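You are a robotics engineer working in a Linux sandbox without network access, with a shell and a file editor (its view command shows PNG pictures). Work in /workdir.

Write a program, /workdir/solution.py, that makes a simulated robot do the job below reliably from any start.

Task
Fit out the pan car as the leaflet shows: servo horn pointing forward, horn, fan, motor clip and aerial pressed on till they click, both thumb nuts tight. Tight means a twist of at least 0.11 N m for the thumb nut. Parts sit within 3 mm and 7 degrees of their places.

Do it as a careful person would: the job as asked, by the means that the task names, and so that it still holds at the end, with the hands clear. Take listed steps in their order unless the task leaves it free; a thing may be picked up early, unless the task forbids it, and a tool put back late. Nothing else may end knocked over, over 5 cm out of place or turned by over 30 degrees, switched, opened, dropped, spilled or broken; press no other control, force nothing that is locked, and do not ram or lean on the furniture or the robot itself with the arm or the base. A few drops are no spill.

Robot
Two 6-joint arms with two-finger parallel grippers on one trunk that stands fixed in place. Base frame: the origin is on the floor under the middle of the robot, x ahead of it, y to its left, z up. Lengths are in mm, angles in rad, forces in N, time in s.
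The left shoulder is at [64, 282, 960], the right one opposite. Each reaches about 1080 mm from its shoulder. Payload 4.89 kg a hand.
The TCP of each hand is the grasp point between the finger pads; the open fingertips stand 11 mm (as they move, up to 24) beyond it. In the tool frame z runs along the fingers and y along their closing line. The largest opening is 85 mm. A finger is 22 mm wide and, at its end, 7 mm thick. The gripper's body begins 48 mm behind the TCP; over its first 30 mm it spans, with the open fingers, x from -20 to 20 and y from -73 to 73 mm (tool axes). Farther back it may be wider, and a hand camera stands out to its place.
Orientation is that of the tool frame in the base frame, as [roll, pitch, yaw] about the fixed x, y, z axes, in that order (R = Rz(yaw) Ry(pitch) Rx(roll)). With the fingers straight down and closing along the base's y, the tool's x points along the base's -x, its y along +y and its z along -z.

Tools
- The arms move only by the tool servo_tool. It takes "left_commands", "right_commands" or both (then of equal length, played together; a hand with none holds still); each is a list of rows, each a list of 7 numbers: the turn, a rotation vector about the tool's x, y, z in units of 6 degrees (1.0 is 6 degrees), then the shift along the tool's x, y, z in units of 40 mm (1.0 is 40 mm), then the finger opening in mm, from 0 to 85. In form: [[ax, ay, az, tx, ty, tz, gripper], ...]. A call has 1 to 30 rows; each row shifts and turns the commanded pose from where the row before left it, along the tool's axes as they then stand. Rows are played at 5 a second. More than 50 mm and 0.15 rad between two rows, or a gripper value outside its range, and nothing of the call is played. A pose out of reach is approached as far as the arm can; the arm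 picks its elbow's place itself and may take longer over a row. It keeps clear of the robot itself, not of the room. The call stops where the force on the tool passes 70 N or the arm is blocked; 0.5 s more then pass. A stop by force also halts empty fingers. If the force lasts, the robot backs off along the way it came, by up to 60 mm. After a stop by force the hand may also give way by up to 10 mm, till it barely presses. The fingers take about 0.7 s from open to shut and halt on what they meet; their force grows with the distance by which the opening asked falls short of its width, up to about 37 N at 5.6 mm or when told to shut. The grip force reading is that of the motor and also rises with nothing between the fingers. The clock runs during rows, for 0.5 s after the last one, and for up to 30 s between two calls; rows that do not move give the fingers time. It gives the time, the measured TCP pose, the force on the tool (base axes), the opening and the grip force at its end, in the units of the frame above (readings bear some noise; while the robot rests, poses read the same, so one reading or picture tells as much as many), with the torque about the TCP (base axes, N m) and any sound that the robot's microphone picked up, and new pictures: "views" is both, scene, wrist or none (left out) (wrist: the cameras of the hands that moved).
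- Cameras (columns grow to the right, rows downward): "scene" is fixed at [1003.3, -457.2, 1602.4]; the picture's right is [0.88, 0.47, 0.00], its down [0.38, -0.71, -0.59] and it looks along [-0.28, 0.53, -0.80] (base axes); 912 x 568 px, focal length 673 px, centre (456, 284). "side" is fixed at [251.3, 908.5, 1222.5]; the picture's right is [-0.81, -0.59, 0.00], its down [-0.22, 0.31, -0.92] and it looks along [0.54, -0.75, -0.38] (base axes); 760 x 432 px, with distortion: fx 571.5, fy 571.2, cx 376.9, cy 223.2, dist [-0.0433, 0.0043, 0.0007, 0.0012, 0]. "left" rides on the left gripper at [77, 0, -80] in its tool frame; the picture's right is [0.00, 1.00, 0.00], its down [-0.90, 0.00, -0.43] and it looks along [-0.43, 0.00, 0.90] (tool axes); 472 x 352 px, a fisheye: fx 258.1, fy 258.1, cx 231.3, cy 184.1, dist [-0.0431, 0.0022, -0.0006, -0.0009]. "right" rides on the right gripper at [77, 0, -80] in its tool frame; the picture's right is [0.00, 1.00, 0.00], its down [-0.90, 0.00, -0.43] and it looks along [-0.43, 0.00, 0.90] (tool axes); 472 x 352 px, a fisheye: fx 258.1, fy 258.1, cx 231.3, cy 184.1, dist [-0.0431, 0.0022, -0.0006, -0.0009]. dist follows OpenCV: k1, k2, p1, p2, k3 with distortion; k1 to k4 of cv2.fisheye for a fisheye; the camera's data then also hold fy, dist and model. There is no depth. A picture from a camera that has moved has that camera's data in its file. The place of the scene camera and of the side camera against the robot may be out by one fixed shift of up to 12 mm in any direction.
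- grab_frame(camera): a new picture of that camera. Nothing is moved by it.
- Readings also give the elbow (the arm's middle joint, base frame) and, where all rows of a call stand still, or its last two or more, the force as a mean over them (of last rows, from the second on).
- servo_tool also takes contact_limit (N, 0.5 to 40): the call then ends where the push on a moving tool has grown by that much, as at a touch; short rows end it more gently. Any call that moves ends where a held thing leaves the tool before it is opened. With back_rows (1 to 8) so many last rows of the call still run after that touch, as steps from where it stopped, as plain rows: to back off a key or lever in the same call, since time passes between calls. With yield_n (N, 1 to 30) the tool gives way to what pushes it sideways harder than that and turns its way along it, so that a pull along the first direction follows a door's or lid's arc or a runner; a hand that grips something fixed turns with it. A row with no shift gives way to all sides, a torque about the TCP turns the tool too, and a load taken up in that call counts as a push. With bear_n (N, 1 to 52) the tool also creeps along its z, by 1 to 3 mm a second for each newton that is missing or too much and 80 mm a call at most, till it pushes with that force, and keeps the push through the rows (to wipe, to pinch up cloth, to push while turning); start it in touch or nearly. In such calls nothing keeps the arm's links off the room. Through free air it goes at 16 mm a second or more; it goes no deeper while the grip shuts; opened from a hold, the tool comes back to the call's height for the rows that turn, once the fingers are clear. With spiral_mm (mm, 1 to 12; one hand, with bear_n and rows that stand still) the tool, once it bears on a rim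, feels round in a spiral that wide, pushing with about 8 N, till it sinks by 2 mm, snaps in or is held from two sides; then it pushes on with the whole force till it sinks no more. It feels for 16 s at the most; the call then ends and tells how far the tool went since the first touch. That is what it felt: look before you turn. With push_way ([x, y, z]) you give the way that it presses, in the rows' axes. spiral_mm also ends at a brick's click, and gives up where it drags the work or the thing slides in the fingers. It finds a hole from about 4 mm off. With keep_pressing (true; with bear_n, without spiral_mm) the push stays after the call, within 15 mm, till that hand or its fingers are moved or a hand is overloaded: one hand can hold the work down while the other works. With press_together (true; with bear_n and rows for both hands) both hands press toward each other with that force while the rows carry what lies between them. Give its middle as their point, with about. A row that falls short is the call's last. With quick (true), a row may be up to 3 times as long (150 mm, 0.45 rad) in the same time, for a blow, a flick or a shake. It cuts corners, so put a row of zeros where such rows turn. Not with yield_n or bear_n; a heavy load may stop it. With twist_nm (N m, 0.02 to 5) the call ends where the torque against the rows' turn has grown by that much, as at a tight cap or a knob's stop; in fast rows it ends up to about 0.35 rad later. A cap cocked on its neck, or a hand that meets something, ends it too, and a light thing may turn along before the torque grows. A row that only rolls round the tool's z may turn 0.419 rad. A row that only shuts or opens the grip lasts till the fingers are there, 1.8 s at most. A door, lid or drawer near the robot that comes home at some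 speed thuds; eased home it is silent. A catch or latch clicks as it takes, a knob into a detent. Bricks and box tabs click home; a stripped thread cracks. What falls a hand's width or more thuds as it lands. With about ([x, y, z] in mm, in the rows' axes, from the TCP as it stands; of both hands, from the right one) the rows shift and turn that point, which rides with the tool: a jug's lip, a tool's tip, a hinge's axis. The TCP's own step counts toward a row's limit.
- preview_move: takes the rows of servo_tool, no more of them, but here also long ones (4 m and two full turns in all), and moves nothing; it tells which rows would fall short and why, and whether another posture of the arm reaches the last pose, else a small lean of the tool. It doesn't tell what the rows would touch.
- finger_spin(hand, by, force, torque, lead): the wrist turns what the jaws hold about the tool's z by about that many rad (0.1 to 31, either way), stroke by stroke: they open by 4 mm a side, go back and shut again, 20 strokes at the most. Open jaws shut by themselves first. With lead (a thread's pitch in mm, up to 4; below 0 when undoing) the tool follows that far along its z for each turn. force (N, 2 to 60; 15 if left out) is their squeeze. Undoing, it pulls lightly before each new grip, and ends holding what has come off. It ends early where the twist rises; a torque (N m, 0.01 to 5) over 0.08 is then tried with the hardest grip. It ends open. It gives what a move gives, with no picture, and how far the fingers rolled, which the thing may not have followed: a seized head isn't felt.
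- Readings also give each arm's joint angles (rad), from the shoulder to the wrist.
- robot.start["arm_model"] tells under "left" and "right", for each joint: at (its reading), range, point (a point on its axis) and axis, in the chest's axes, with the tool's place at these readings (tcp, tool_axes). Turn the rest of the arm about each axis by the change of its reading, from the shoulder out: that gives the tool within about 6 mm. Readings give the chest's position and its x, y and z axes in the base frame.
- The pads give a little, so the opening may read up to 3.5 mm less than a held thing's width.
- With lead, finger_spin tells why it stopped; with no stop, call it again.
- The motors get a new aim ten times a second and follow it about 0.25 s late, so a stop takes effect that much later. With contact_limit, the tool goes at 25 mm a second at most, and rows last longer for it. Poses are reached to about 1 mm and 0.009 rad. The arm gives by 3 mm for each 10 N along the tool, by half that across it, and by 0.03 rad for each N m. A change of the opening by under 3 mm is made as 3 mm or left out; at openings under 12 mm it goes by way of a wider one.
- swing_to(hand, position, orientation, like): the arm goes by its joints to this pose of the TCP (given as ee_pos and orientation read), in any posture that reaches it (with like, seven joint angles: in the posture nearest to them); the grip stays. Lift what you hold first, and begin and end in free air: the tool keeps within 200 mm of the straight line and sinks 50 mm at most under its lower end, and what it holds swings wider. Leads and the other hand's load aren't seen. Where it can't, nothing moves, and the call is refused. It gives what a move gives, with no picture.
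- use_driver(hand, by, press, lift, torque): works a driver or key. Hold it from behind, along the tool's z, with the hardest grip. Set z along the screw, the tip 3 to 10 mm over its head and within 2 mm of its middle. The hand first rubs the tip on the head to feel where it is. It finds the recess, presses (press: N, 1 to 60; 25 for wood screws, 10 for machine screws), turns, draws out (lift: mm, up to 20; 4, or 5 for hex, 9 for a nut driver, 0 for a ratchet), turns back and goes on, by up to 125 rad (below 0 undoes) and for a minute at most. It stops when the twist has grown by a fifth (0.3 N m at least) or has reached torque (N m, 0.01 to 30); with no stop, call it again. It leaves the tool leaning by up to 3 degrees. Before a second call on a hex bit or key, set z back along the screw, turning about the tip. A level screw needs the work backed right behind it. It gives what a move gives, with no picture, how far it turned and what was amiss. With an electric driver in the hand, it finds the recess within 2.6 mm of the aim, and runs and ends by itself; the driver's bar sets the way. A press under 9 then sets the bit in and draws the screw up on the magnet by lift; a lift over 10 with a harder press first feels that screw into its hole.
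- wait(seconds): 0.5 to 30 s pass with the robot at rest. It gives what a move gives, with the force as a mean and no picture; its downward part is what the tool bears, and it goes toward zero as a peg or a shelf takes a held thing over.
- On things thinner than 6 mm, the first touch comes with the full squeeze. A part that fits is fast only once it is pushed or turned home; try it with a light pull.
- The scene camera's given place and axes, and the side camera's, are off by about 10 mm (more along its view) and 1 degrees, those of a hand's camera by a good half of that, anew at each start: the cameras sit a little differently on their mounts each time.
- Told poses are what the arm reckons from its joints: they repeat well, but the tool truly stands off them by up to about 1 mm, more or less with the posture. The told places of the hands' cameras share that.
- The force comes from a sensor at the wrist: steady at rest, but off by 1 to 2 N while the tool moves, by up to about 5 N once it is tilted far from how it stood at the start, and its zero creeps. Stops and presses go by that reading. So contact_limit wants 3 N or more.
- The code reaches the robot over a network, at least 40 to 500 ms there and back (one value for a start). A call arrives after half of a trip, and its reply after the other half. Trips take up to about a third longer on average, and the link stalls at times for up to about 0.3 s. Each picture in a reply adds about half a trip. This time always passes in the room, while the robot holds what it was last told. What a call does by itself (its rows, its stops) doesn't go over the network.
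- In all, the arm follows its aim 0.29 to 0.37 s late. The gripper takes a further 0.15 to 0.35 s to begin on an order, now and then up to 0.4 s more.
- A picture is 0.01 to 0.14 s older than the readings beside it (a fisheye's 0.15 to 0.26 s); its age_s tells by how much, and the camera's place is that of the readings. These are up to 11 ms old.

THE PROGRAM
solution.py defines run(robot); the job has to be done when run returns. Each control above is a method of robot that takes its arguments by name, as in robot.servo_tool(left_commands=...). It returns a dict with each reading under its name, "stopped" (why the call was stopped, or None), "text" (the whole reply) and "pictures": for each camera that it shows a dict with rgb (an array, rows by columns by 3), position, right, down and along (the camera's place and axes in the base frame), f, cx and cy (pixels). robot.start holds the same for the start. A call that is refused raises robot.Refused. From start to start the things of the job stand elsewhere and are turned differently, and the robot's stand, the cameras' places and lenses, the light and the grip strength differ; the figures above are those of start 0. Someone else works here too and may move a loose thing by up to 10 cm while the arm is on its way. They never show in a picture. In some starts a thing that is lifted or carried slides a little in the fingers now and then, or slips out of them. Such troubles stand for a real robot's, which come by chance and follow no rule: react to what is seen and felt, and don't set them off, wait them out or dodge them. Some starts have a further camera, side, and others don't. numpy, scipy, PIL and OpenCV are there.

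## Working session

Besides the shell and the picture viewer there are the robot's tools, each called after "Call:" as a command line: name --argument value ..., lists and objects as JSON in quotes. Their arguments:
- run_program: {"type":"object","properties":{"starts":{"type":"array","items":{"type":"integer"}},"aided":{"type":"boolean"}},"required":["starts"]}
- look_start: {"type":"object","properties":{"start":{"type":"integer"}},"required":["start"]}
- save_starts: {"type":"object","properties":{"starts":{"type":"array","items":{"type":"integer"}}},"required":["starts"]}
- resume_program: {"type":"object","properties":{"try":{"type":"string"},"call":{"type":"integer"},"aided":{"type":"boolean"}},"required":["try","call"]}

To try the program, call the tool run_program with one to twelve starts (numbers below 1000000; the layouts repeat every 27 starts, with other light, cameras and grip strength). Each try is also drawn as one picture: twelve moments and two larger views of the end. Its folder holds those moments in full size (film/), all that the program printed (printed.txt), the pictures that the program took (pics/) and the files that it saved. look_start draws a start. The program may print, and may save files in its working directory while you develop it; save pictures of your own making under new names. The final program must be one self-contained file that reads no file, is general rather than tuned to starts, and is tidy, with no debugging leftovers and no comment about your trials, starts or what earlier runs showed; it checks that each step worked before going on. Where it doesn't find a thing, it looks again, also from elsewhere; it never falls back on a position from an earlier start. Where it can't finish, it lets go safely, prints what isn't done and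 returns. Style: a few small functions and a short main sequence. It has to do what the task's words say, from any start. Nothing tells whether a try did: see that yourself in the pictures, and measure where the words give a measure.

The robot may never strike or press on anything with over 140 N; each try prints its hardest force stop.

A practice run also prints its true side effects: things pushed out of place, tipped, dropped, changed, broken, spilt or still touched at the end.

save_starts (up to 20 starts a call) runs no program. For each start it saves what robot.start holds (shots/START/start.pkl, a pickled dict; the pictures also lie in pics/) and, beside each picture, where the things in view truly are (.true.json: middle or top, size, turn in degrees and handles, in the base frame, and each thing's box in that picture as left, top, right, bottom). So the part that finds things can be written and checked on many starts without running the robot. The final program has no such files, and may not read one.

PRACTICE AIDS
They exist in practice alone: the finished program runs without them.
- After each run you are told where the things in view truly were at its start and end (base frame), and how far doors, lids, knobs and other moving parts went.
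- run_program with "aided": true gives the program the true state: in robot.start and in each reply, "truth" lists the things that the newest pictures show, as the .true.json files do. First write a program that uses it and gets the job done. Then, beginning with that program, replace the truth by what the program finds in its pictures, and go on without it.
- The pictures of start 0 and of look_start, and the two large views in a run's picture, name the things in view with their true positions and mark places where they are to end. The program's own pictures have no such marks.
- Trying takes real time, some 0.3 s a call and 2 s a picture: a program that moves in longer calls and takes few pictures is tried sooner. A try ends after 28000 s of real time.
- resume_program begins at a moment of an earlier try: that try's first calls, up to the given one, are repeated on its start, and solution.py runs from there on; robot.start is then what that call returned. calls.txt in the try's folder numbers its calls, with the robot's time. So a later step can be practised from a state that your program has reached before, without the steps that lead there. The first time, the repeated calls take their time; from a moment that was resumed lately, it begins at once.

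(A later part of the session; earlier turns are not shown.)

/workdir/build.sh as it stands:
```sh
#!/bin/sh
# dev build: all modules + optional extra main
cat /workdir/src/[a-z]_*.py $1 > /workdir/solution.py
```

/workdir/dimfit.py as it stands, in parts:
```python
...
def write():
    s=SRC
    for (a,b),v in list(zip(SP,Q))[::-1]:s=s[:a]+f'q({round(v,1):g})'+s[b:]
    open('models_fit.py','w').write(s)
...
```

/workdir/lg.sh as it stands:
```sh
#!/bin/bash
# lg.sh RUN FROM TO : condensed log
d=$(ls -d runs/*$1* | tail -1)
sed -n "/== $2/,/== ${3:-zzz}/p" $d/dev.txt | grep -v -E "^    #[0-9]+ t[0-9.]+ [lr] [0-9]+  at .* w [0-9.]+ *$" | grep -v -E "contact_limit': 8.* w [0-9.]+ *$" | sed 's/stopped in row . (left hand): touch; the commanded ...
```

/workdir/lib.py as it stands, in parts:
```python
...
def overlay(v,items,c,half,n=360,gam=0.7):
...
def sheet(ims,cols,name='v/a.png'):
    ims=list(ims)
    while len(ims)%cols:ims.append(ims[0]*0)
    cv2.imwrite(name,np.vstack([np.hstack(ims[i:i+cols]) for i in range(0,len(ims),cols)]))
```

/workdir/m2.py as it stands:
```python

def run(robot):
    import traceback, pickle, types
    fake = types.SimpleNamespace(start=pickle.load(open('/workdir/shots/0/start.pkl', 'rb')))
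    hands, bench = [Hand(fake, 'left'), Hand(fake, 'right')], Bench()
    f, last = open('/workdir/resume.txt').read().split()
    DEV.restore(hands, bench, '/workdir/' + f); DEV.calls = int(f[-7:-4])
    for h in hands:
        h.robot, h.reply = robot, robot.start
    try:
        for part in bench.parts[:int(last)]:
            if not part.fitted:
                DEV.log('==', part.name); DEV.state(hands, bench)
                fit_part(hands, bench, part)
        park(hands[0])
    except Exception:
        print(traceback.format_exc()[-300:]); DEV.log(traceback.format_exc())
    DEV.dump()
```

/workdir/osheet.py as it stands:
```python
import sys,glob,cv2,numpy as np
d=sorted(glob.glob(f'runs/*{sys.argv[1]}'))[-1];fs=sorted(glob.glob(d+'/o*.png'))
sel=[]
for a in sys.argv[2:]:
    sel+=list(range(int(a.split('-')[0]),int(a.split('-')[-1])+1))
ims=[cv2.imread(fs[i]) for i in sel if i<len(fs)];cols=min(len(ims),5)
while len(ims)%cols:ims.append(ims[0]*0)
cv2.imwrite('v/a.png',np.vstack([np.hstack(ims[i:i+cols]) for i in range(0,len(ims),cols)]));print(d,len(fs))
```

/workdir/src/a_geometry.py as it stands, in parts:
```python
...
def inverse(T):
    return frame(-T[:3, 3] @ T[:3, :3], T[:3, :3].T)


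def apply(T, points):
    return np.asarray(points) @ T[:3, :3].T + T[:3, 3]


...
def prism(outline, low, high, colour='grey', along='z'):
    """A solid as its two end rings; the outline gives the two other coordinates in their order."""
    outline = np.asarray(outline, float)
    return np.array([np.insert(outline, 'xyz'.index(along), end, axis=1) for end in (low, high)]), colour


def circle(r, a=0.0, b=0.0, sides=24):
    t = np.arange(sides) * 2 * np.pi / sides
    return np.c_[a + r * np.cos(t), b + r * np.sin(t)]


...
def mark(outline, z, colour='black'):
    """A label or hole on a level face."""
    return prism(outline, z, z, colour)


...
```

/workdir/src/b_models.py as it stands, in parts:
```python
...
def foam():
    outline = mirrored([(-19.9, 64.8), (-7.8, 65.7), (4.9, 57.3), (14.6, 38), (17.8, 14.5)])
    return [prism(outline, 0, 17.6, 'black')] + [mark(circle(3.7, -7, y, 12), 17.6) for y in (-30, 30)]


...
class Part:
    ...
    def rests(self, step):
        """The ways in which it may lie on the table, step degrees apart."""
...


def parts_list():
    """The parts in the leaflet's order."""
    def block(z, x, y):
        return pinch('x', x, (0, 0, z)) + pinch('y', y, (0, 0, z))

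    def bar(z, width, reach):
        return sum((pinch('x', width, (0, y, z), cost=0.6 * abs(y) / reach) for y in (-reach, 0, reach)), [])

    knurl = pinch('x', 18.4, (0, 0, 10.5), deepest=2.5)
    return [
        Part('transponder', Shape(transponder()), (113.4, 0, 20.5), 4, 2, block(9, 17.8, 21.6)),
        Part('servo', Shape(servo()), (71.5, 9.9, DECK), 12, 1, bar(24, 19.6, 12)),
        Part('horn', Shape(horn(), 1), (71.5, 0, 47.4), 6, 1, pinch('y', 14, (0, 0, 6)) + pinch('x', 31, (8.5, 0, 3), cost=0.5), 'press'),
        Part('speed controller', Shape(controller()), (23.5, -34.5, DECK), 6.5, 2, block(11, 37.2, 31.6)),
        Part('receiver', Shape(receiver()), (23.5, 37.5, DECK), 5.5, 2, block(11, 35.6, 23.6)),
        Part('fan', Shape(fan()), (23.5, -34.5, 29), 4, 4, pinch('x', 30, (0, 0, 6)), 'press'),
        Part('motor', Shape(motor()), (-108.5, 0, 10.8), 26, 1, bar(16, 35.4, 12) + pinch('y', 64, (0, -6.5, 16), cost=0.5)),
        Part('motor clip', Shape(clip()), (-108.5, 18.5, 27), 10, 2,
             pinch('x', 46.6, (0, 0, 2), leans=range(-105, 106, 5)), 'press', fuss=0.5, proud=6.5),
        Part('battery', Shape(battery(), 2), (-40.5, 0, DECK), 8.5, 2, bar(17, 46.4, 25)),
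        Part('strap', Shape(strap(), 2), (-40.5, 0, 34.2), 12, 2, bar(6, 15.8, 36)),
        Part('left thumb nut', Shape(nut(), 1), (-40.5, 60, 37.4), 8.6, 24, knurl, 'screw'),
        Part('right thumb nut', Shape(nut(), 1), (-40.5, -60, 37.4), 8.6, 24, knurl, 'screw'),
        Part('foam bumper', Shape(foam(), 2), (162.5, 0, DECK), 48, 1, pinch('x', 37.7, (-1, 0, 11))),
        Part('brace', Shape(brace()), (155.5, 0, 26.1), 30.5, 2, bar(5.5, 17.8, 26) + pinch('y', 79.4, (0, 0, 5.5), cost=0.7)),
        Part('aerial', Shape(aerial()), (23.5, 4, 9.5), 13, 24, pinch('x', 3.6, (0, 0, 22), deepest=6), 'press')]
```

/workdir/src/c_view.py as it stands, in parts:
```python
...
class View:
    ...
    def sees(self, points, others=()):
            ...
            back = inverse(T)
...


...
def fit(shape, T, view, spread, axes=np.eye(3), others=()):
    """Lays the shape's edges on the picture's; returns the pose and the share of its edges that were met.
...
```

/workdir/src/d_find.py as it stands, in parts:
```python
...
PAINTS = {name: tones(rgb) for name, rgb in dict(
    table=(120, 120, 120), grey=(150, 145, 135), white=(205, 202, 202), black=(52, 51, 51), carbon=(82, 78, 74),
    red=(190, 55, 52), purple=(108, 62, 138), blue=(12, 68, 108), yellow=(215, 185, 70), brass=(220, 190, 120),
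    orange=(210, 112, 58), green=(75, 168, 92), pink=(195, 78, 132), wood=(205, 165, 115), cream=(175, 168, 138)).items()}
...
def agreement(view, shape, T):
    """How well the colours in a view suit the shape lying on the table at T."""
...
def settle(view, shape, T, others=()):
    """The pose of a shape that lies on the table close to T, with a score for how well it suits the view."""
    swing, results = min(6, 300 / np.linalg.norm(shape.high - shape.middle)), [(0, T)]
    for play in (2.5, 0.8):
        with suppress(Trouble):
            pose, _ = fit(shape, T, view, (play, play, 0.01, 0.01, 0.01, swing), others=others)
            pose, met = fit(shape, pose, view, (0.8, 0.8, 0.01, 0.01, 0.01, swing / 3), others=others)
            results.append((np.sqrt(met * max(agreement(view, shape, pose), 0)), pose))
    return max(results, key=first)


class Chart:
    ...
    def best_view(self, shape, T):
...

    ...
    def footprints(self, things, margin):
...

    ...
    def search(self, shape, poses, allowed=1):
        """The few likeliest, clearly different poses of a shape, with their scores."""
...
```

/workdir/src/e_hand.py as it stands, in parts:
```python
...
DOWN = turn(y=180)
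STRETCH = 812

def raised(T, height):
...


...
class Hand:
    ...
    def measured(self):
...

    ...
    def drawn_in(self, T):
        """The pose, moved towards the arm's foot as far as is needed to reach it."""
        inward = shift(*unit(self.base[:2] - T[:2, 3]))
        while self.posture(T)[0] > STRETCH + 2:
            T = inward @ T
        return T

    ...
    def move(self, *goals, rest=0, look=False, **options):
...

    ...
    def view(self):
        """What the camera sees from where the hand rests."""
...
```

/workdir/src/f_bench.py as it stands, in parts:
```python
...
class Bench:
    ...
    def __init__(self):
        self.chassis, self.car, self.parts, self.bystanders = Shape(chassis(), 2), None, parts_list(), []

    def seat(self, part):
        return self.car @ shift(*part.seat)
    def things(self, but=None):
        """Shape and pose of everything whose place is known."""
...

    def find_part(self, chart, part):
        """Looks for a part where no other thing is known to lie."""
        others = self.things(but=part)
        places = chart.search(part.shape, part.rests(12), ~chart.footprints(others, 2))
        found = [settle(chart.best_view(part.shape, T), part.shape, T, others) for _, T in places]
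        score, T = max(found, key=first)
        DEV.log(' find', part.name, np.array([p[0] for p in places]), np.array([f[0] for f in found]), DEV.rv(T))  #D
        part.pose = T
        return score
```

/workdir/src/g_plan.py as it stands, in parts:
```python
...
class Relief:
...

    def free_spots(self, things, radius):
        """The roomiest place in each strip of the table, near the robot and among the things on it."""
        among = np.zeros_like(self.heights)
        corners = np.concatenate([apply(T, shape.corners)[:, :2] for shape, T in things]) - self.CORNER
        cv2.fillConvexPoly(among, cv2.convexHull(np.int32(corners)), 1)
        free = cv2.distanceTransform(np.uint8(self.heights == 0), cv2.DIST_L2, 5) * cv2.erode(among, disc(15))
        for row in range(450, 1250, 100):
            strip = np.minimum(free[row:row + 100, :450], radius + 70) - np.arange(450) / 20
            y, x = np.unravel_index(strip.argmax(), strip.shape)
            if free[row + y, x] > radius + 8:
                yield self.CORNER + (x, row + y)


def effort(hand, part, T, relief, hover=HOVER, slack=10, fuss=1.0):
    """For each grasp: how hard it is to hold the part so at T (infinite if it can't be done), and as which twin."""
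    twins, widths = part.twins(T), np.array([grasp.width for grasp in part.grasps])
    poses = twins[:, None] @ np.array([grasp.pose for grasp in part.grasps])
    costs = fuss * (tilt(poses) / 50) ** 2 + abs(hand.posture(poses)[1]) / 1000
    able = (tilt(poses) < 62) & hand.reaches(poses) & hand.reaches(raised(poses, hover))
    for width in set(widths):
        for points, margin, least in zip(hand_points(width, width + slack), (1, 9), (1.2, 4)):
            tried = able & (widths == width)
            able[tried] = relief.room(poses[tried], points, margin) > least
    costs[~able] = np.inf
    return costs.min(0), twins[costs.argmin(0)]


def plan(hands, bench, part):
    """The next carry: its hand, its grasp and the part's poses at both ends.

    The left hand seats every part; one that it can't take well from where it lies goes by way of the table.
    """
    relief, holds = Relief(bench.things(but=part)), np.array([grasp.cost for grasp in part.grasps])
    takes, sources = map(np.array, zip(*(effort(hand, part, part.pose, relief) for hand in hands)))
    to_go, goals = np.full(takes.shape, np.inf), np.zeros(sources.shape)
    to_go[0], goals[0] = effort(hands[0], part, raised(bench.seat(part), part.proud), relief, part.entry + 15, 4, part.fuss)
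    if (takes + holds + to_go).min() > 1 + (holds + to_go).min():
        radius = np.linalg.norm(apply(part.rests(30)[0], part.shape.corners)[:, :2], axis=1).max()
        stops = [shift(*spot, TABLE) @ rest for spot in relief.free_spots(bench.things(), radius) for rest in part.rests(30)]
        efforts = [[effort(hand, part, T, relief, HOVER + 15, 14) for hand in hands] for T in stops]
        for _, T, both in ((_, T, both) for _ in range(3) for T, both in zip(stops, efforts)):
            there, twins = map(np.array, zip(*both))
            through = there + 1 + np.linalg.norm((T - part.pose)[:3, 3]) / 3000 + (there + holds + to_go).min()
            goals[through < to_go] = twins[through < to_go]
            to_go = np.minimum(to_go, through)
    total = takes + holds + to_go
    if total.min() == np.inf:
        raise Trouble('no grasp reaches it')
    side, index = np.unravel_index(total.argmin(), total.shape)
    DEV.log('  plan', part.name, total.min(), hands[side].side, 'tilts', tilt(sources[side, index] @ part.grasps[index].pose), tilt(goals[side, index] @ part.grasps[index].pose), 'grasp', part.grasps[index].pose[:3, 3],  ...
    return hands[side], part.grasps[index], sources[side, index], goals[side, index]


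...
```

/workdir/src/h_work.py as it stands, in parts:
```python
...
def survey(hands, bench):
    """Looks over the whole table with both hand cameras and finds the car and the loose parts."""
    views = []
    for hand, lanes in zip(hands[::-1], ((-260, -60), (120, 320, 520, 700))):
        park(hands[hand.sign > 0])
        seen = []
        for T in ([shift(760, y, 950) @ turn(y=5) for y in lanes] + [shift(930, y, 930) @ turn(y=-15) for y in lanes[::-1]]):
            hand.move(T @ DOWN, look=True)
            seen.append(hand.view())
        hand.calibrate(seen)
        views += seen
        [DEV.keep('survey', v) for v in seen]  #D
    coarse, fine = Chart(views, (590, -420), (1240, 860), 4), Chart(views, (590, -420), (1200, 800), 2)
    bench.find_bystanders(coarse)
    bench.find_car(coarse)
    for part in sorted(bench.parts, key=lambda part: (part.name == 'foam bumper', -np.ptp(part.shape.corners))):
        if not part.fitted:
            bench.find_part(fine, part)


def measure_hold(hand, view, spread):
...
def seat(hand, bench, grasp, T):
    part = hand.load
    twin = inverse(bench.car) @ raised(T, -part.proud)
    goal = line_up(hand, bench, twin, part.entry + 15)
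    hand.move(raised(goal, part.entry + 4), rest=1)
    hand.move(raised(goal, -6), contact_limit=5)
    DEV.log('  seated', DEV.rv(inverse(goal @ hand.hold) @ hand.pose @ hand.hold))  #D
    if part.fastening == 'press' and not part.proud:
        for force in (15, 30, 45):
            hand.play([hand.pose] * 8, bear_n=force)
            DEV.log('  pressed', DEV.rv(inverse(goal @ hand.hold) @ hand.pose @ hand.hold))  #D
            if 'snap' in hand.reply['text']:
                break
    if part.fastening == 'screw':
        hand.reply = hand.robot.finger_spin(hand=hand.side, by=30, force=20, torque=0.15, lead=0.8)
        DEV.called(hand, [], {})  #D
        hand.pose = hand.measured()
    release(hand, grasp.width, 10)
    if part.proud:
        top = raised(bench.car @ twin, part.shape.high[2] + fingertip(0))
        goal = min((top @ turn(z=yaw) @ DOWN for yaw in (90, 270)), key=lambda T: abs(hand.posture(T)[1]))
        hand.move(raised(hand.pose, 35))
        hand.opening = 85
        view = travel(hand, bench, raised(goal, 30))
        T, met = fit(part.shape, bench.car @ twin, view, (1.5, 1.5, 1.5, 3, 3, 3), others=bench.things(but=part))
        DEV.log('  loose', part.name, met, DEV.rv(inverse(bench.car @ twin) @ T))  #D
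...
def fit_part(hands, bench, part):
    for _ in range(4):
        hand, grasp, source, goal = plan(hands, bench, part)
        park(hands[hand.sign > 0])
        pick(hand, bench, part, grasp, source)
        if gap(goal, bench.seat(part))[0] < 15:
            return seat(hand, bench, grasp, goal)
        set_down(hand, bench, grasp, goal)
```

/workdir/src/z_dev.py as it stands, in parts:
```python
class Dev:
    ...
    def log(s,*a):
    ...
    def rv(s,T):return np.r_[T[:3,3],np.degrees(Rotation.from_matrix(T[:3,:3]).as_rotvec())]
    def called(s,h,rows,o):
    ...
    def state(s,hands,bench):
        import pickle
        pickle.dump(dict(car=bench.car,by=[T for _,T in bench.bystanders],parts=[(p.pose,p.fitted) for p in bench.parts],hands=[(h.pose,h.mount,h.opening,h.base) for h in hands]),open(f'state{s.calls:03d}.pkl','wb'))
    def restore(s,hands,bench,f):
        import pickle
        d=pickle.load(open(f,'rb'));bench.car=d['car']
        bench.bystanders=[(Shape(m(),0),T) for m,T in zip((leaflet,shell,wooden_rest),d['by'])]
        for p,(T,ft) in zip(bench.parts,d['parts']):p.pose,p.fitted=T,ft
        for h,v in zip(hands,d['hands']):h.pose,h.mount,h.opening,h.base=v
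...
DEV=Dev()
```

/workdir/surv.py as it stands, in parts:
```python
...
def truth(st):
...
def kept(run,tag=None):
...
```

```bash
cd /workdir && W=700 ./lg.sh start22 motor
```

```text
== motor clip
 plan motor clip 3.6 left tilts 0.0 0.0 grasp [ -0. -17.68 2. ] to [615.45 149. 746.8 ]
 find motor clip [0.89] [0.66] [700.89 -89.81 746.8 75.99 57.61 57.61]
 seen 0.66 [-0.13 0. 0.03 0. 0.76 0. ]
 hold 0.49 [-0.1 0.11 0.07] [ 0.06 -0.12 0.86]
 hold 0.45 [-0.05 -0.03 0.08] [ 0.03 -0.12 -0.05]
 #124 t332.1 l 2 {'contact_limit': 4} at [617.2 148.8 764.8] err [-0.2 -0.1 2.2] F [ 0.4 -0.4 1. ] w 46.5 STOP 
 plan motor clip 2.29 left tilts 60.0 29.78 grasp [ -0. -15.53 16.91] to [822.96 21.31 772.83]
 find motor clip [0.57 0.46] [0.47 0.35] [615.55 149.17 746.8 69.1 69.57 69.57]
 seen 0.47 [-0.17 -0. 0.1 -0. -0.39 0. ]
 hold 0.49 [-0.46 -0.03 -0.01] [ 0.01 -0.08 -0. ]
 hold 0.38 [-0.27 0.01 -0.03] [0.01 0.06 0.02]
 car 0.27 [-0.1 -0.37 0.43 0.06 -0.01 -0.21]
 #135 t357.2 l 2 {'contact_limit': 5} at [807.2 21.9 786.7] err [ 0.3 -0.3 9.4] F [-0.3 1. 3.2] w 46.5 STOP 
 seated [-0.01 -0.02 3.35 -0. -0. -0. ]
 loose motor clip 0.52 [ 0.35 0.14 0.73 0.18 -1.04 3.44]
 #142 t369.2 l 2 {'contact_limit': 5} at [823.3 21. 816.9] err [ 0.3 -0.3 4.8] F [-0.2 -0.2 1.5] w 0.0 STOP 
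 touch [ 0. 0. -0.81 0. -0. -0. ]
 #143 t371.7 l 8 {'bear_n': 15} at [823.6 20.8 816.5] err [ 0.6 -0.5 -0.4] F [-4. 1.8 16.7] w 0.0 
 #144 t374.1 l 8 {'bear_n': 30} at [823.1 21.3 815.3] err [ 0.1 0. -1.2] F [-7.9 4. 28.9] w 0.0 heard: snap
 car 0.32 [-0.56 0.03 -0.38 -0.04 0.04 0.16]
 CHECK motor clip 0.55 [-0.15 0.17 0.14 0.65 -0.71 3.57]
== battery
 plan battery 0.18 left tilts 0.0 0.29 grasp [-0. -0. 32.71] to [845.55 87.52 748.34]
 find battery [0.68] [0.66] [ 689.86 -160.92 740. -0. -0. 86.5 ]
 seen 0.66 [ 0.07 -0.08 -0. -0. -0. 0.13]
 hold 0.54 [-0.36 -0.03 0.1 ] [-0.04 0.5 -0.11]
 hold 0.54 [0.02 0. 0.01] [-0.03 0.26 -0.04]
 car 0.32 [-0.06 0.39 0.15 -0.07 0.09 -0. ]
 #155 t398.0 l 2 {'contact_limit': 5} at [845.5 87.3 781.9] err [ 1. -0.3 6.5] F [ 0.4 -0.5 -1.5] w 46.9 STOP 
 seated [-0. -0. 0.53 -0. -0. -0. ]
 car 0.31 [ 0.07 -0.01 -0.47 0.09 0.01 -0.07]
 CHECK battery 0.61 [ 0.36 0.35 0.84 -0.49 -0.14 -0.02]
== strap
 plan strap 1.54 right tilts 0.0 0.0 grasp [-0. -0. 26.45] to [ 646. -153. 740.]
 find strap [0.87 0.7 0.67] [0.67 0.46 0.49] [ 886.35 -195.59 740. 0. 0. 96.67]
 seen 0.67 [ 0.54 -0.55 0. -0. 0. -0.06]
 hold 0.38 [-0.32 0.2 0.04] [-0.01 -0.04 -0.08]
 hold 0.38 [-0.01 -0. 0.03] [-0. -0.02 -0.03]
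 #168 t428.5 r 2 {'contact_limit': 4} at [ 645.6 -153.3 767.5] err [-0. -0.3 3. ] F [-0.5 -0.2 0.9] w 16.1 STOP stopped in row 2 (right hand): touch; the commanded pose now lies on the row's line, as far along as the tool got
 plan strap 0.22 left tilts 0.0 0.27 grasp [ 0. 0. 26.45] to [845.23 87.54 773.49]
 find strap [0.79 0.68 0.62] [0.61 0.49 0.44] [ 644.93 -153.71 740. 0. 0. 59.76]
 seen 0.61 [-1.15 0.57 -0. 0. -0. -0.24]
 hold 0.39 [-0.22 -0.13 0.04] [-0.01 0.22 -0.09]
 hold 0.37 [0.23 0.02 0.04] [0. 0.23 0.02]
 car 0.35 [ 0.05 -0.44 0.45 -0.06 -0.15 -0.05]
 #180 t458.7 l 2 {'contact_limit': 5} at [845.5 88.1 801.1] err [0. 0.6 6.7] F [ 0.6 -0.4 1.1] w 16.1 STOP 
 seated [ 0. 0. 0.73 0. 0. -0. ]
 car 0.34 [-0.26 0.08 -0.28 0.04 0.03 -0.01]
 CHECK strap 0.48 [ 0.46 0.18 1.45 1.12 -0.13 0.03]
== left thumb nut
 plan left thumb nut 1.39 left tilts 20.0 19.72 grasp [ 0. 7.48 31.06] to [785.65 90.88 777.04]
 find left thumb nut [0.78] [0.62] [ 898.3 -114.87 740. -0. -0. 0.48]
 seen 0.62 [ 0.58 -0.15 0. -0. 0. 1.28]
 hold 0.54 [ 0.6 -0.15 0.04] [ 0.02 0.01 -0.55]
 hold 0.62 [0. 0. 0.02] [-0. 0.06 0. ]
 car 0.3 [ 0.44 -0.56 0.02 -0.05 -0.08 0.35]
 #192 t483.8 l 2 {'contact_limit': 5} at [780.1 93.3 815.5] err [ 0.2 0.3 13.2] F [-1.8 0.5 0.8] w 18.9 STOP 
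 seated [ 0.02 0.03 7.2 0. 0. -0. ]
 #193 t505.2 l 0 at [780.3 93. 814. ] err [ 0.4 0. -1.5] F [-0.5 0.1 1.7] w 0.0 STOP fingers rolled: 2.618 | strokes: 2 | stopped: the grip shut on nothing
 car 0.32 [ 0.87 -3.15 -0.32 0.11 0.19 -0.55]
 CHECK left thumb nut 0.18 [-0.6 1.81 -1.31 -1.34 0.4 -0.12]
== right thumb nut
 plan right thumb nut 0.56 left tilts 10.0 9.69 grasp [-0. -3.8 32.05] to [909.09 84.56 776.23]
 find right thumb nut [0.73] [0.58] [ 647.54 -279.04 740. -0. 0. -0.41]
 seen 0.58 [-0.27 -0.31 -0. 0. -0. -0.82]
 hold 0.49 [ 0.57 -0.06 0.03] [ 0.01 0.01 -0.22]
 hold 0.53 [-0.05 -0. 0.01] [-0.01 -0.08 0. ]
 car 0.36 [-0.72 0.23 0.92 -0.06 0.07 0.15]
 #205 t531.4 l 2 {'contact_limit': 5} at [905.4 84.4 815. ] err [-0.4 0.1 11.5] F [-0.4 -0.2 0.2] w 18.5 STOP 
 seated [ 0. -0.02 5.53 -0. 0. 0. ]
 #206 t551.8 l 0 at [904.1 85.4 819.6] err [-1.7 1.1 4.6] F [-0.1 -0.3 1.7] w 0.0 STOP fingers rolled: 2.793 | strokes: 2 | stopped: the grip shut on nothing
 car 0.34 [-0.31 -1.51 -0.34 -0.06 -0.06 -0.24]
 CHECK right thumb nut 0.49 [-0.8 1.5 3.07 1.41 1.62 0.39]
== foam bumper
 plan foam bumper 0.25 left tilts 0.0 0.2 grasp [-1. 0. 24.93] to [863.56 289.91 748.74]
 find foam bumper [0.64 0.62 0.6 0.54 0.52] [0.38 0.3 0.38 0.16 0.16] [592.13 253.34 740. -0. 0. 180. ]
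 seen 0.38 [106.5 -7.9 0. 0. -0. -59.45]
Traceback (most recent call last):
 File "solution.py", line 1110, in run
 fit_part(hands, bench, part)
 ~~~~~~~~^^^^^^^^^^^^^^^^^^^^
 File "solution.py", line 1052, in fit_part
 pick(hand, bench, part, grasp, source)
 ~~~~^^^^^^^^^^^^^^^^^^^^^^^^^^^^^^^^^^
 File "solution.py", line 953, in pick
 raise Trouble('it is not where it was')
<run_path>.Trouble: it is not where it was
```

```bash
cd /workdir
python3 osheet.py start22 3-8 16-20 24-29 31-33 2>&1 | tail -1
```

```text
runs/013_start22 33
```

View /workdir/v/a.png

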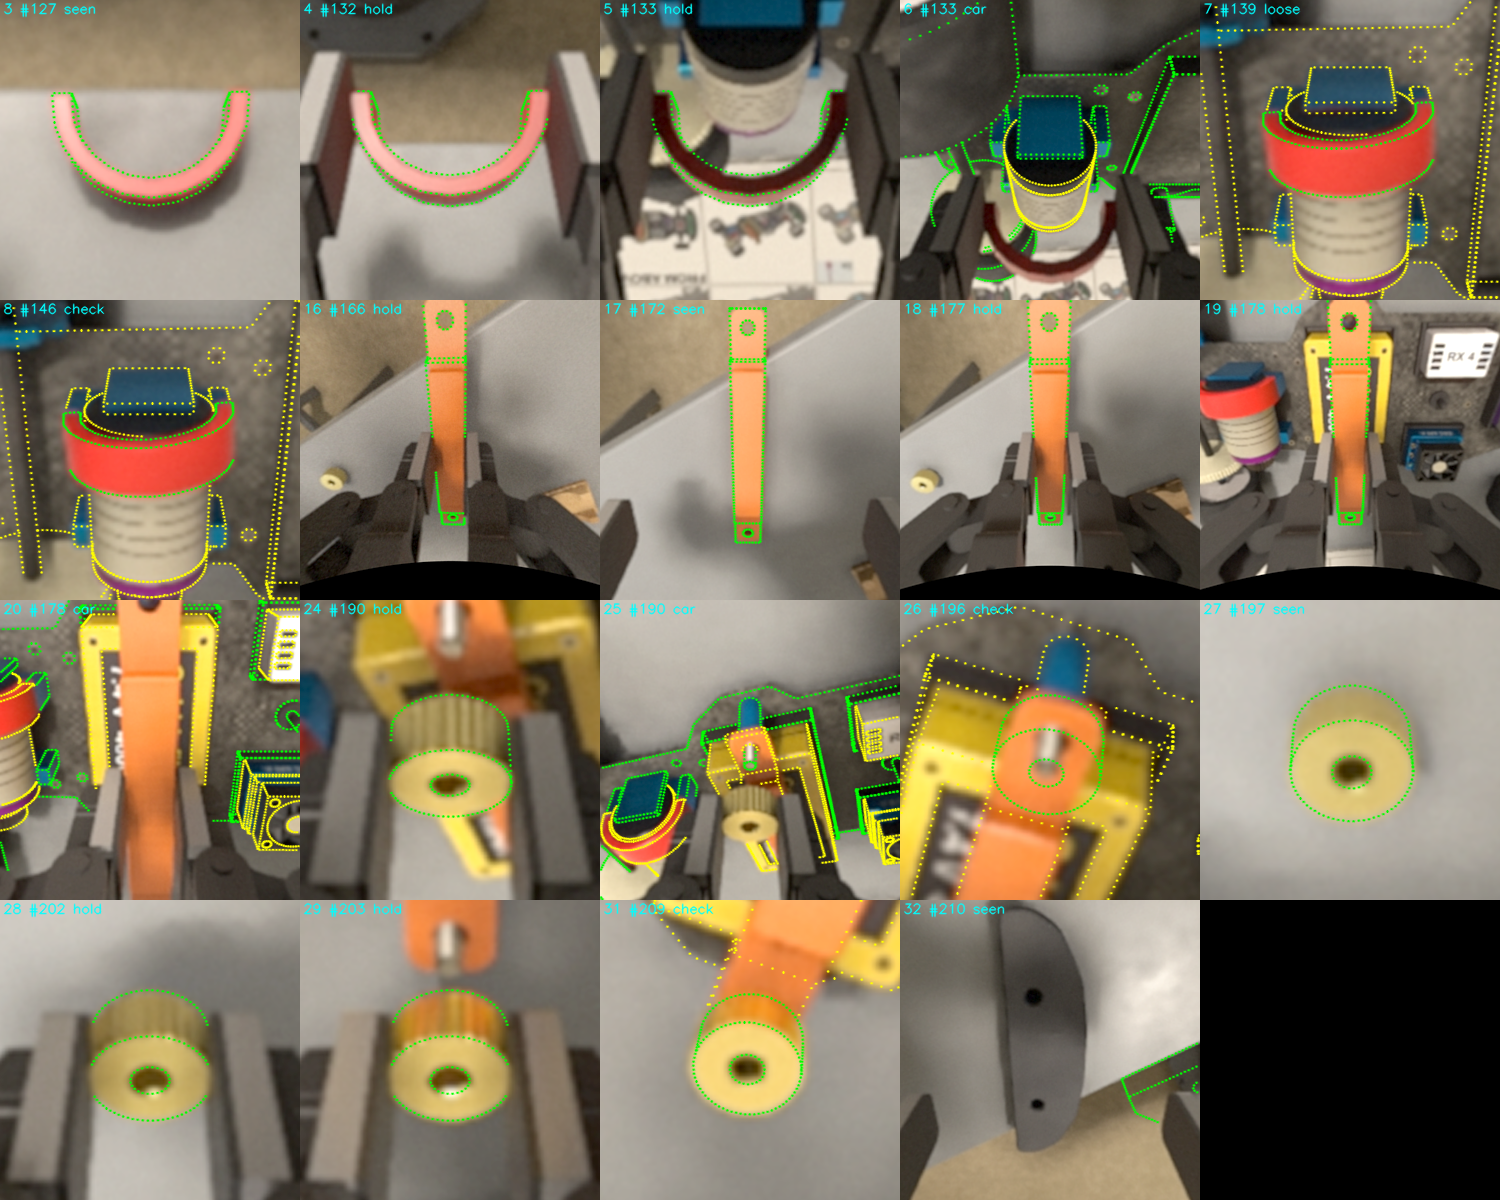

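```bash
cd /workdir && export OMP_NUM_THREADS=1 && python3 - <<'EOF'
s=open('src/b_models.py').read()
s=s.replace("knurl, 'screw')","knurl, 'screw', fuss=1e3)").replace("(-40.5, 0, 34.2), 12","(-40.5, 0, 35), 12").replace("60, 37.4)","60, 38)")
open('src/b_models.py','w').write(s)
s=open('src/e_hand.py').read()
s=s.replace("STRETCH = 812","STRETCH = 814").replace("STRETCH + 2","STRETCH + 1")
open('src/e_hand.py','w').write(s)
s=open('src/d_find.py').read()
s=s.replace("np.sqrt(met * max(agreement(view, shape, pose), 0))","np.sqrt(met * max(agreement(view, shape, pose), 0) * view.sees(apply(pose, shape.points)).mean())")
open('src/d_find.py','w').write(s)
s=open('src/g_plan.py').read()
a=s.index("    def free_spots(");b=s.index("def effort(")
s=s[:a]+'''    def free_spots(self, low, high, radius):
        """The roomiest place near the robot in each strip of a stretch of the table."""
        free = cv2.distanceTransform(np.uint8(self.heights == 0), cv2.DIST_L2, 5)
        (left, bottom), (right, top) = np.int32([low, high] - self.CORNER)
        for row in range(bottom, top - 100, 100):
            strip = np.minimum(free[row:row + 100, left:right], radius + 70) - np.arange(right - left) / 20
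            y, x = np.unravel_index(strip.argmax(), strip.shape)
            if free[row + y, left + x] > radius + 8:
                yield self.CORNER + (left + x, row + y)


'''+s[b:]
s=s.replace("relief.free_spots(bench.things(), radius)","relief.free_spots((bench.edge + 20, -250), (860, 560), radius)").replace("np.int32([low, high] - self.CORNER)","np.int32(np.subtract([low, high], self.CORNER))")
open('src/g_plan.py','w').write(s)
s=open('src/h_work.py').read()
s=s.replace('''            bench.find_part(fine, part)
''','''            bench.find_part(fine, part)
    bench.edge = min(apply(part.pose, part.shape.middle)[0] for part in bench.parts)
''')
s=s.replace("part.entry + 15)\n    hand.move(raised(goal, part.entry + 4)","part.entry + 12)\n    hand.move(raised(goal, part.entry + 4)")
open('src/h_work.py','w').write(s)
s=open('src/g_plan.py').read()
s=s.replace("part.entry + 15","part.entry + 12")
open('src/g_plan.py','w').write(s)
s=open('src/z_dev.py').read()
s=s.replace("bench.car=d['car']","bench.car=d['car'];bench.edge=d.get('edge',648)").replace("dict(car=bench.car,","dict(car=bench.car,edge=bench.edge,")
open('src/z_dev.py','w').write(s)
EOF
ls runs/013_start22/state*; echo "runs/013_start22/state183.pkl 15" > resume.txt; ./build.sh m2.py
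```

```text
runs/013_start22/state115.pkl
runs/013_start22/state146.pkl
runs/013_start22/state158.pkl
runs/013_start22/state183.pkl
runs/013_start22/state196.pkl
runs/013_start22/state209.pkl
```

Call:
resume_program --try "runs/013_start22" --call 183

```text
start 22: the program ran to its end; ended at 691 s after 41 calls; force stops 0; side effects: none; picture: runs/014_start22/film.png
truly, at the start (base frame, mm): pan car chassis middle [848.0, 129.0, 769.0], turned -94.0 degrees; steering servo middle [833.0, 377.0, 761.0], turned 6.0 degrees; radio receiver middle [694.0, 164.0, 748.0], turned 151.0 degrees; speed controller middle [696.0, 70.0, 752.0], turned 170.0 degrees; lap transponder middle [885.0, 352.0, 747.0], turned 158.0 degrees; short race battery middle [690.0, -161.0, 752.0], turned -93.0 degrees; battery strap middle [888.0, -195.0, 745.0], turned -83.0 degrees; foam bumper middle [655.0, 342.0, 749.0], turned 60.0 degrees; bumper brace middle [839.0, 459.0, 744.0], turned 80.0 degrees; brushless motor middle [826.0, -261.0, 758.0], turned 65.0 degrees; servo horn middle [932.0, 392.0, 745.0], turned 37.0 degrees; cooling fan middle [687.0, 245.0, 745.0], turned -93.0 degrees; motor clip middle [713.0, -93.0, 747.0], turned 75.0 degrees; aerial mast middle [791.0, 417.0, 782.0], turned -60.0 degrees; thumb nut middle [898.0, -115.0, 746.0], turned -112.0 degrees; thumb nut middle [648.0, -279.0, 746.0], turned 154.0 degrees
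truly, at the end (base frame, mm): pan car chassis middle [849.0, 127.0, 769.0], turned -94.0 degrees; steering servo middle [843.0, 199.0, 770.0], turned -94.0 degrees; radio receiver middle [813.0, 153.0, 757.0], turned 86.0 degrees; speed controller middle [885.0, 148.0, 761.0], turned -94.0 degrees; lap transponder middle [856.0, 241.0, 767.0], turned 85.0 degrees; short race battery middle [846.0, 86.0, 762.0], turned -94.0 degrees; battery strap middle [847.0, 87.0, 780.0], turned -94.0 degrees; foam bumper middle [655.0, 342.0, 749.0], turned 60.0 degrees; bumper brace middle [839.0, 459.0, 744.0], turned 80.0 degrees; brushless motor middle [848.0, 18.0, 769.0], turned -94.0 degrees; servo horn middle [854.0, 207.0, 792.0], turned -94.0 degrees; cooling fan middle [885.0, 148.0, 774.0], turned -93.0 degrees; motor clip middle [824.0, 20.0, 780.0], turned 90.0 degrees; aerial mast middle [791.0, 417.0, 782.0], turned -60.0 degrees; thumb nut middle [787.0, 90.0, 786.0], turned -59.0 degrees; thumb nut middle [906.0, 83.0, 786.0], turned -147.0 degrees
h, part)
    ~~~~~~~~^^^^^^^^^^^^^^^^^^^^
  File "solution.py", line 1051, in fit_part
    pick(hand, bench, part, grasp, source)
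    ~~~~^^^^^^^^^^^^^^^^^^^^^^^^^^^^^^^^^^
  File "solution.py", line 952, in pick
    raise Trouble('it is not where it was')
<run_path>.Trouble: it is not where it was
```

```bash
cd /workdir && W=700 ./lg.sh start22 left
```

```text
== left thumb nut
 plan left thumb nut 1.71 right tilts 0.0 0.0 grasp [-0. -0. 32.38] to [ 668. -150. 740.]
 find left thumb nut [0.8] [0.62] [ 897.65 -115.54 740. 0. -0. -0.01]
 seen 0.62 [ 0.19 -0.28 -0. 0. -0. 0.8 ]
 hold 0.45 [0.12 0.04 0.04] [ 0.01 -0.01 0.02]
 hold 0.5 [-0.02 0.01 0.04] [-0. 0.01 0. ]
 #193 t488.3 r 2 {'contact_limit': 4} at [ 667.9 -149.9 772.5] err [-0.2 0.1 2. ] F [0. 1. 1.3] w 18.9 STOP stopped in row 2 (right hand): touch; the commanded pose now lies on the row's line, as far along as the tool got
 plan left thumb nut 0.34 left tilts 0.0 0.3 grasp [-0. -0. 32.38] to [785.65 90.87 777.64]
 find left thumb nut [0.73] [0.63] [ 667.59 -150.15 740. -0. -0. 0.8 ]
 seen 0.63 [ 0.33 -0.28 -0. 0. -0. 0.8 ]
 hold 0.5 [-0.54 -0.11 -0.02] [-0.01 -0.06 0.18]
 hold 0.49 [ 0.02 -0.01 -0.02] [-0.01 -0.03 0. ]
 car 0.29 [ 0.08 -0.32 -0.08 0.02 0.1 0.12]
 #205 t517.4 l 2 {'contact_limit': 5} at [785.9 91.2 813.6] err [0.2 0.2 9.6] F [0.3 0.3 1.8] w 18.9 STOP 
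 seated [-0.01 -0.02 3.61 0. -0. 0. ]
 #206 t582.5 l 0 at [786.2 90.6 812.1] err [ 0.5 -0.4 -1.5] F [-0.2 -0.3 0.4] w 28.3 fingers rolled: 18.5 | strokes: 7
 car 0.32 [-0.08 -0.41 0.07 -0.11 0.05 0.1 ]
 CHECK left thumb nut 0.48 [-0.15 -0.43 1.64 -1.59 -0.82 0.15]
== right thumb nut
 plan right thumb nut 0.31 left tilts 0.0 0.16 grasp [-0. -0. 32.38] to [906.27 83.87 777.32]
 find right thumb nut [0.69] [0.59] [ 646.65 -278.84 740. -0. 0. -0.35]
 seen 0.59 [ 0.21 -1.09 -0. 0. -0. -0.76]
 hold 0.48 [-0.14 -0. 0.02] [-0.01 -0.01 -0.01]
 hold 0.53 [-0.01 -0.03 0. ] [-0. -0.03 -0. ]
 car 0.32 [-0.86 0.57 0.98 -0.11 -0.19 0.13]
 #218 t610.1 l 2 {'contact_limit': 5} at [905.1 83.3 815.3] err [-0.5 0.3 10.6] F [-0.1 -0.5 1.3] w 18.5 STOP 
 seated [-0.02 -0. 4.61 0. -0. 0. ]
 #219 t674.8 l 0 at [906.6 82.9 813.4] err [ 1. -0.1 -1.9] F [ 0.3 -0.1 0.5] w 28.3 fingers rolled: 18.5 | strokes: 7
 car 0.38 [-0.32 -1.49 -1.07 -0.15 0.14 -0.46]
 CHECK right thumb nut 0.47 [-0.43 -0.43 2.02 -2.77 0.33 0.06]
== foam bumper
 plan foam bumper 0.25 left tilts 0.0 0.14 grasp [-1. 0. 24.93] to [859.57 288.69 748.46]
 find foam bumper [0.65 0.63 0.6 0.55 0.52] [0.38 0.3 0.37 0.16 0.14] [592.83 256.19 740. 0. 0. 179.84]
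 seen 0.38 [103.69 -8.73 0. 0. -0. -59.6 ]
Traceback (most recent call last):
 File "solution.py", line 1109, in run
 fit_part(hands, bench, part)
 ~~~~~~~~^^^^^^^^^^^^^^^^^^^^
 File "solution.py", line 1051, in fit_part
 pick(hand, bench, part, grasp, source)
 ~~~~^^^^^^^^^^^^^^^^^^^^^^^^^^^^^^^^^^
 File "solution.py", line 952, in pick
 raise Trouble('it is not where it was')
<run_path>.Trouble: it is not where it was
```

```bash
cd /workdir && export OMP_NUM_THREADS=1 && cat > t15.py <<'EOF'
from surv import *
P={p.name:p for p in parts_list()};N=450
v=kept('014_start22','seen')[-1];p=P['foam bumper'];sh=p.shape
T=[T for n,T in truth(22) if n=='foam bumper'][0];c=apply(T,sh.middle)
s,T2=settle(v,sh,T);print(s,DEV.rv(inverse(T)@T2),agreement(v,sh,T2),fit(sh,T2,v,(.5,.5,.01,.01,.01,1))[1],v.sees(apply(T2,sh.points)).mean())
F=v.k['poses'][0];print(agreement(v,sh,F),fit(sh,F,v,(.5,.5,.01,.01,.01,1))[1],v.sees(apply(F,sh.points)).mean())
sheet([cv2.resize(v.rgb[:,:,::-1],(600,N)),overlay(v,[(sh,T2)],c,80,N),overlay(v,[(sh,F)],apply(F,sh.middle),80,N)],3)
EOF
python3 t15.py
```

```text
0.26603225614447656 [-0.9  -0.11 -0.   -0.   -0.   -1.27] 0.26425463 0.2630164062687666 1.0
0.5593122 0.27648246135196874 0.9178403755868545
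```

View /workdir/v/a.png

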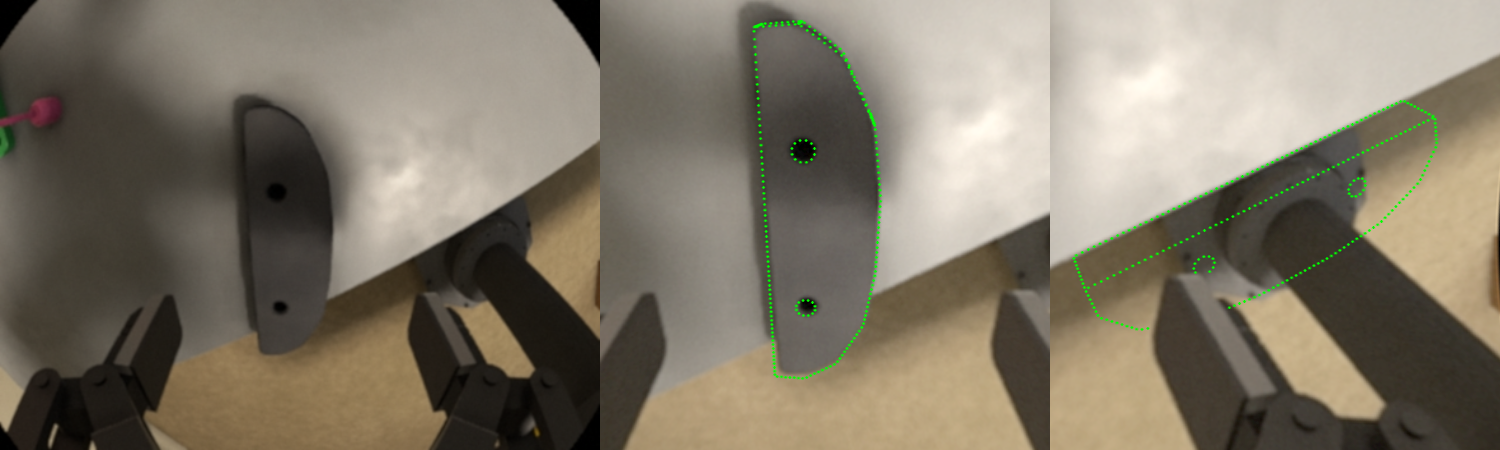

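```bash
cd /workdir && export OMP_NUM_THREADS=1 && python3 - <<'EOF'
s=open('src/b_models.py').read()
s=s.replace("return [prism(outline, 0, 17.6, 'black')] + [mark(circle(3.7, -7, y, 12), 17.6)","return [prism(outline, 0, 17.6, 'carbon')] + [mark(circle(3.7, -7, y, 12), 17.6, 'hole')")
open('src/b_models.py','w').write(s)
s=open('src/d_find.py').read()
s=s.replace("carbon=(82, 78, 74),","carbon=(82, 78, 74),\n    hole=(10, 10, 10),")
open('src/d_find.py','w').write(s)
s=open('src/f_bench.py').read()
a=s.index("    def find_part(")
s=s[:a]+'''    def find_part(self, chart, part):
        """Looks for a part where it was, and wherever no other thing is known to lie; returns the best score."""
        others = self.things(but=part)
        free = ~chart.footprints(others, 2) & (chart.places[..., 0] > self.edge - 15)
        places = [(0, T) for _, T in chart.search(part.shape, part.rests(12), free)]
        places += [] if part.pose is None else [(0.12, part.pose)]
        found = [(favour, *settle(chart.best_view(part.shape, T), part.shape, T, others)) for favour, T in places]
        _, score, part.pose = max(found, key=lambda result: result[0] + result[1])
        DEV.log(' find', part.name, np.array([f[1] for f in found]), DEV.rv(part.pose))  #D
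        return score
'''
s=s.replace("parts_list(), []\n","parts_list(), []\n        self.edge = 620\n")
open('src/f_bench.py','w').write(s)
s=open('src/h_work.py').read()
s=s.replace('''        hand.reply = hand.robot.finger_spin(hand=hand.side, by=30, force=20, torque=0.15, lead=0.8)
        DEV.called(hand, [], {})  #D
        hand.pose = hand.measured()
''','''        for _ in range(4):
            hand.reply = hand.robot.finger_spin(hand=hand.side, by=18, force=20, torque=0.15, lead=0.8)
            DEV.called(hand, [], {})  #D
            hand.pose = hand.measured()
            if hand.reply['stopped']:
                break
''')
open('src/h_work.py','w').write(s)
EOF
./build.sh m2.py
```

```text
(no output)
```

Call:
resume_program --try "runs/013_start22" --call 183

```text
start 22: the program ran to its end; ended at 960 s after 81 calls; force stops 0; side effects: none; picture: runs/015_start22/film.png
truly, at the start (base frame, mm): pan car chassis middle [848.0, 129.0, 769.0], turned -94.0 degrees; steering servo middle [833.0, 377.0, 761.0], turned 6.0 degrees; radio receiver middle [694.0, 164.0, 748.0], turned 151.0 degrees; speed controller middle [696.0, 70.0, 752.0], turned 170.0 degrees; lap transponder middle [885.0, 352.0, 747.0], turned 158.0 degrees; short race battery middle [690.0, -161.0, 752.0], turned -93.0 degrees; battery strap middle [888.0, -195.0, 745.0], turned -83.0 degrees; foam bumper middle [655.0, 342.0, 749.0], turned 60.0 degrees; bumper brace middle [839.0, 459.0, 744.0], turned 80.0 degrees; brushless motor middle [826.0, -261.0, 758.0], turned 65.0 degrees; servo horn middle [932.0, 392.0, 745.0], turned 37.0 degrees; cooling fan middle [687.0, 245.0, 745.0], turned -93.0 degrees; motor clip middle [713.0, -93.0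, 747.0], turned 75.0 degrees; aerial mast middle [791.0, 417.0, 782.0], turned -60.0 degrees; thumb nut middle [898.0, -115.0, 746.0], turned -112.0 degrees; thumb nut middle [648.0, -279.0, 746.0], turned 154.0 degrees
truly, at the end (base frame, mm): pan car chassis middle [847.0, 129.0, 769.0], turned -94.0 degrees; steering servo middle [842.0, 202.0, 770.0], turned -94.0 degrees; radio receiver middle [812.0, 156.0, 757.0], turned 86.0 degrees; speed controller middle [884.0, 151.0, 761.0], turned -94.0 degrees; lap transponder middle [855.0, 243.0, 767.0], turned 85.0 degrees; short race battery middle [845.0, 88.0, 762.0], turned -94.0 degrees; battery strap middle [845.0, 90.0, 779.0], turned -94.0 degrees; foam bumper middle [858.0, 290.0, 758.0], turned -94.0 degrees; bumper brace middle [859.0, 285.0, 771.0], turned 86.0 degrees; brushless motor middle [846.0, 21.0, 769.0], turned -94.0 degrees; servo horn middle [853.0, 209.0, 792.0], turned -95.0 degrees; cooling fan middle [884.0, 151.0, 774.0], turned -93.0 degrees; motor clip middle [822.0, 22.0, 780.0], turned 90.0 degrees; aerial mast middle [845.0, 153.0, 794.0], turned -77.0 degrees; thumb nut middle [785.0, 93.0, 784.0], turned -95.0 degrees; thumb nut middle [905.0, 85.0, 784.0], turned -170.0 degrees
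```

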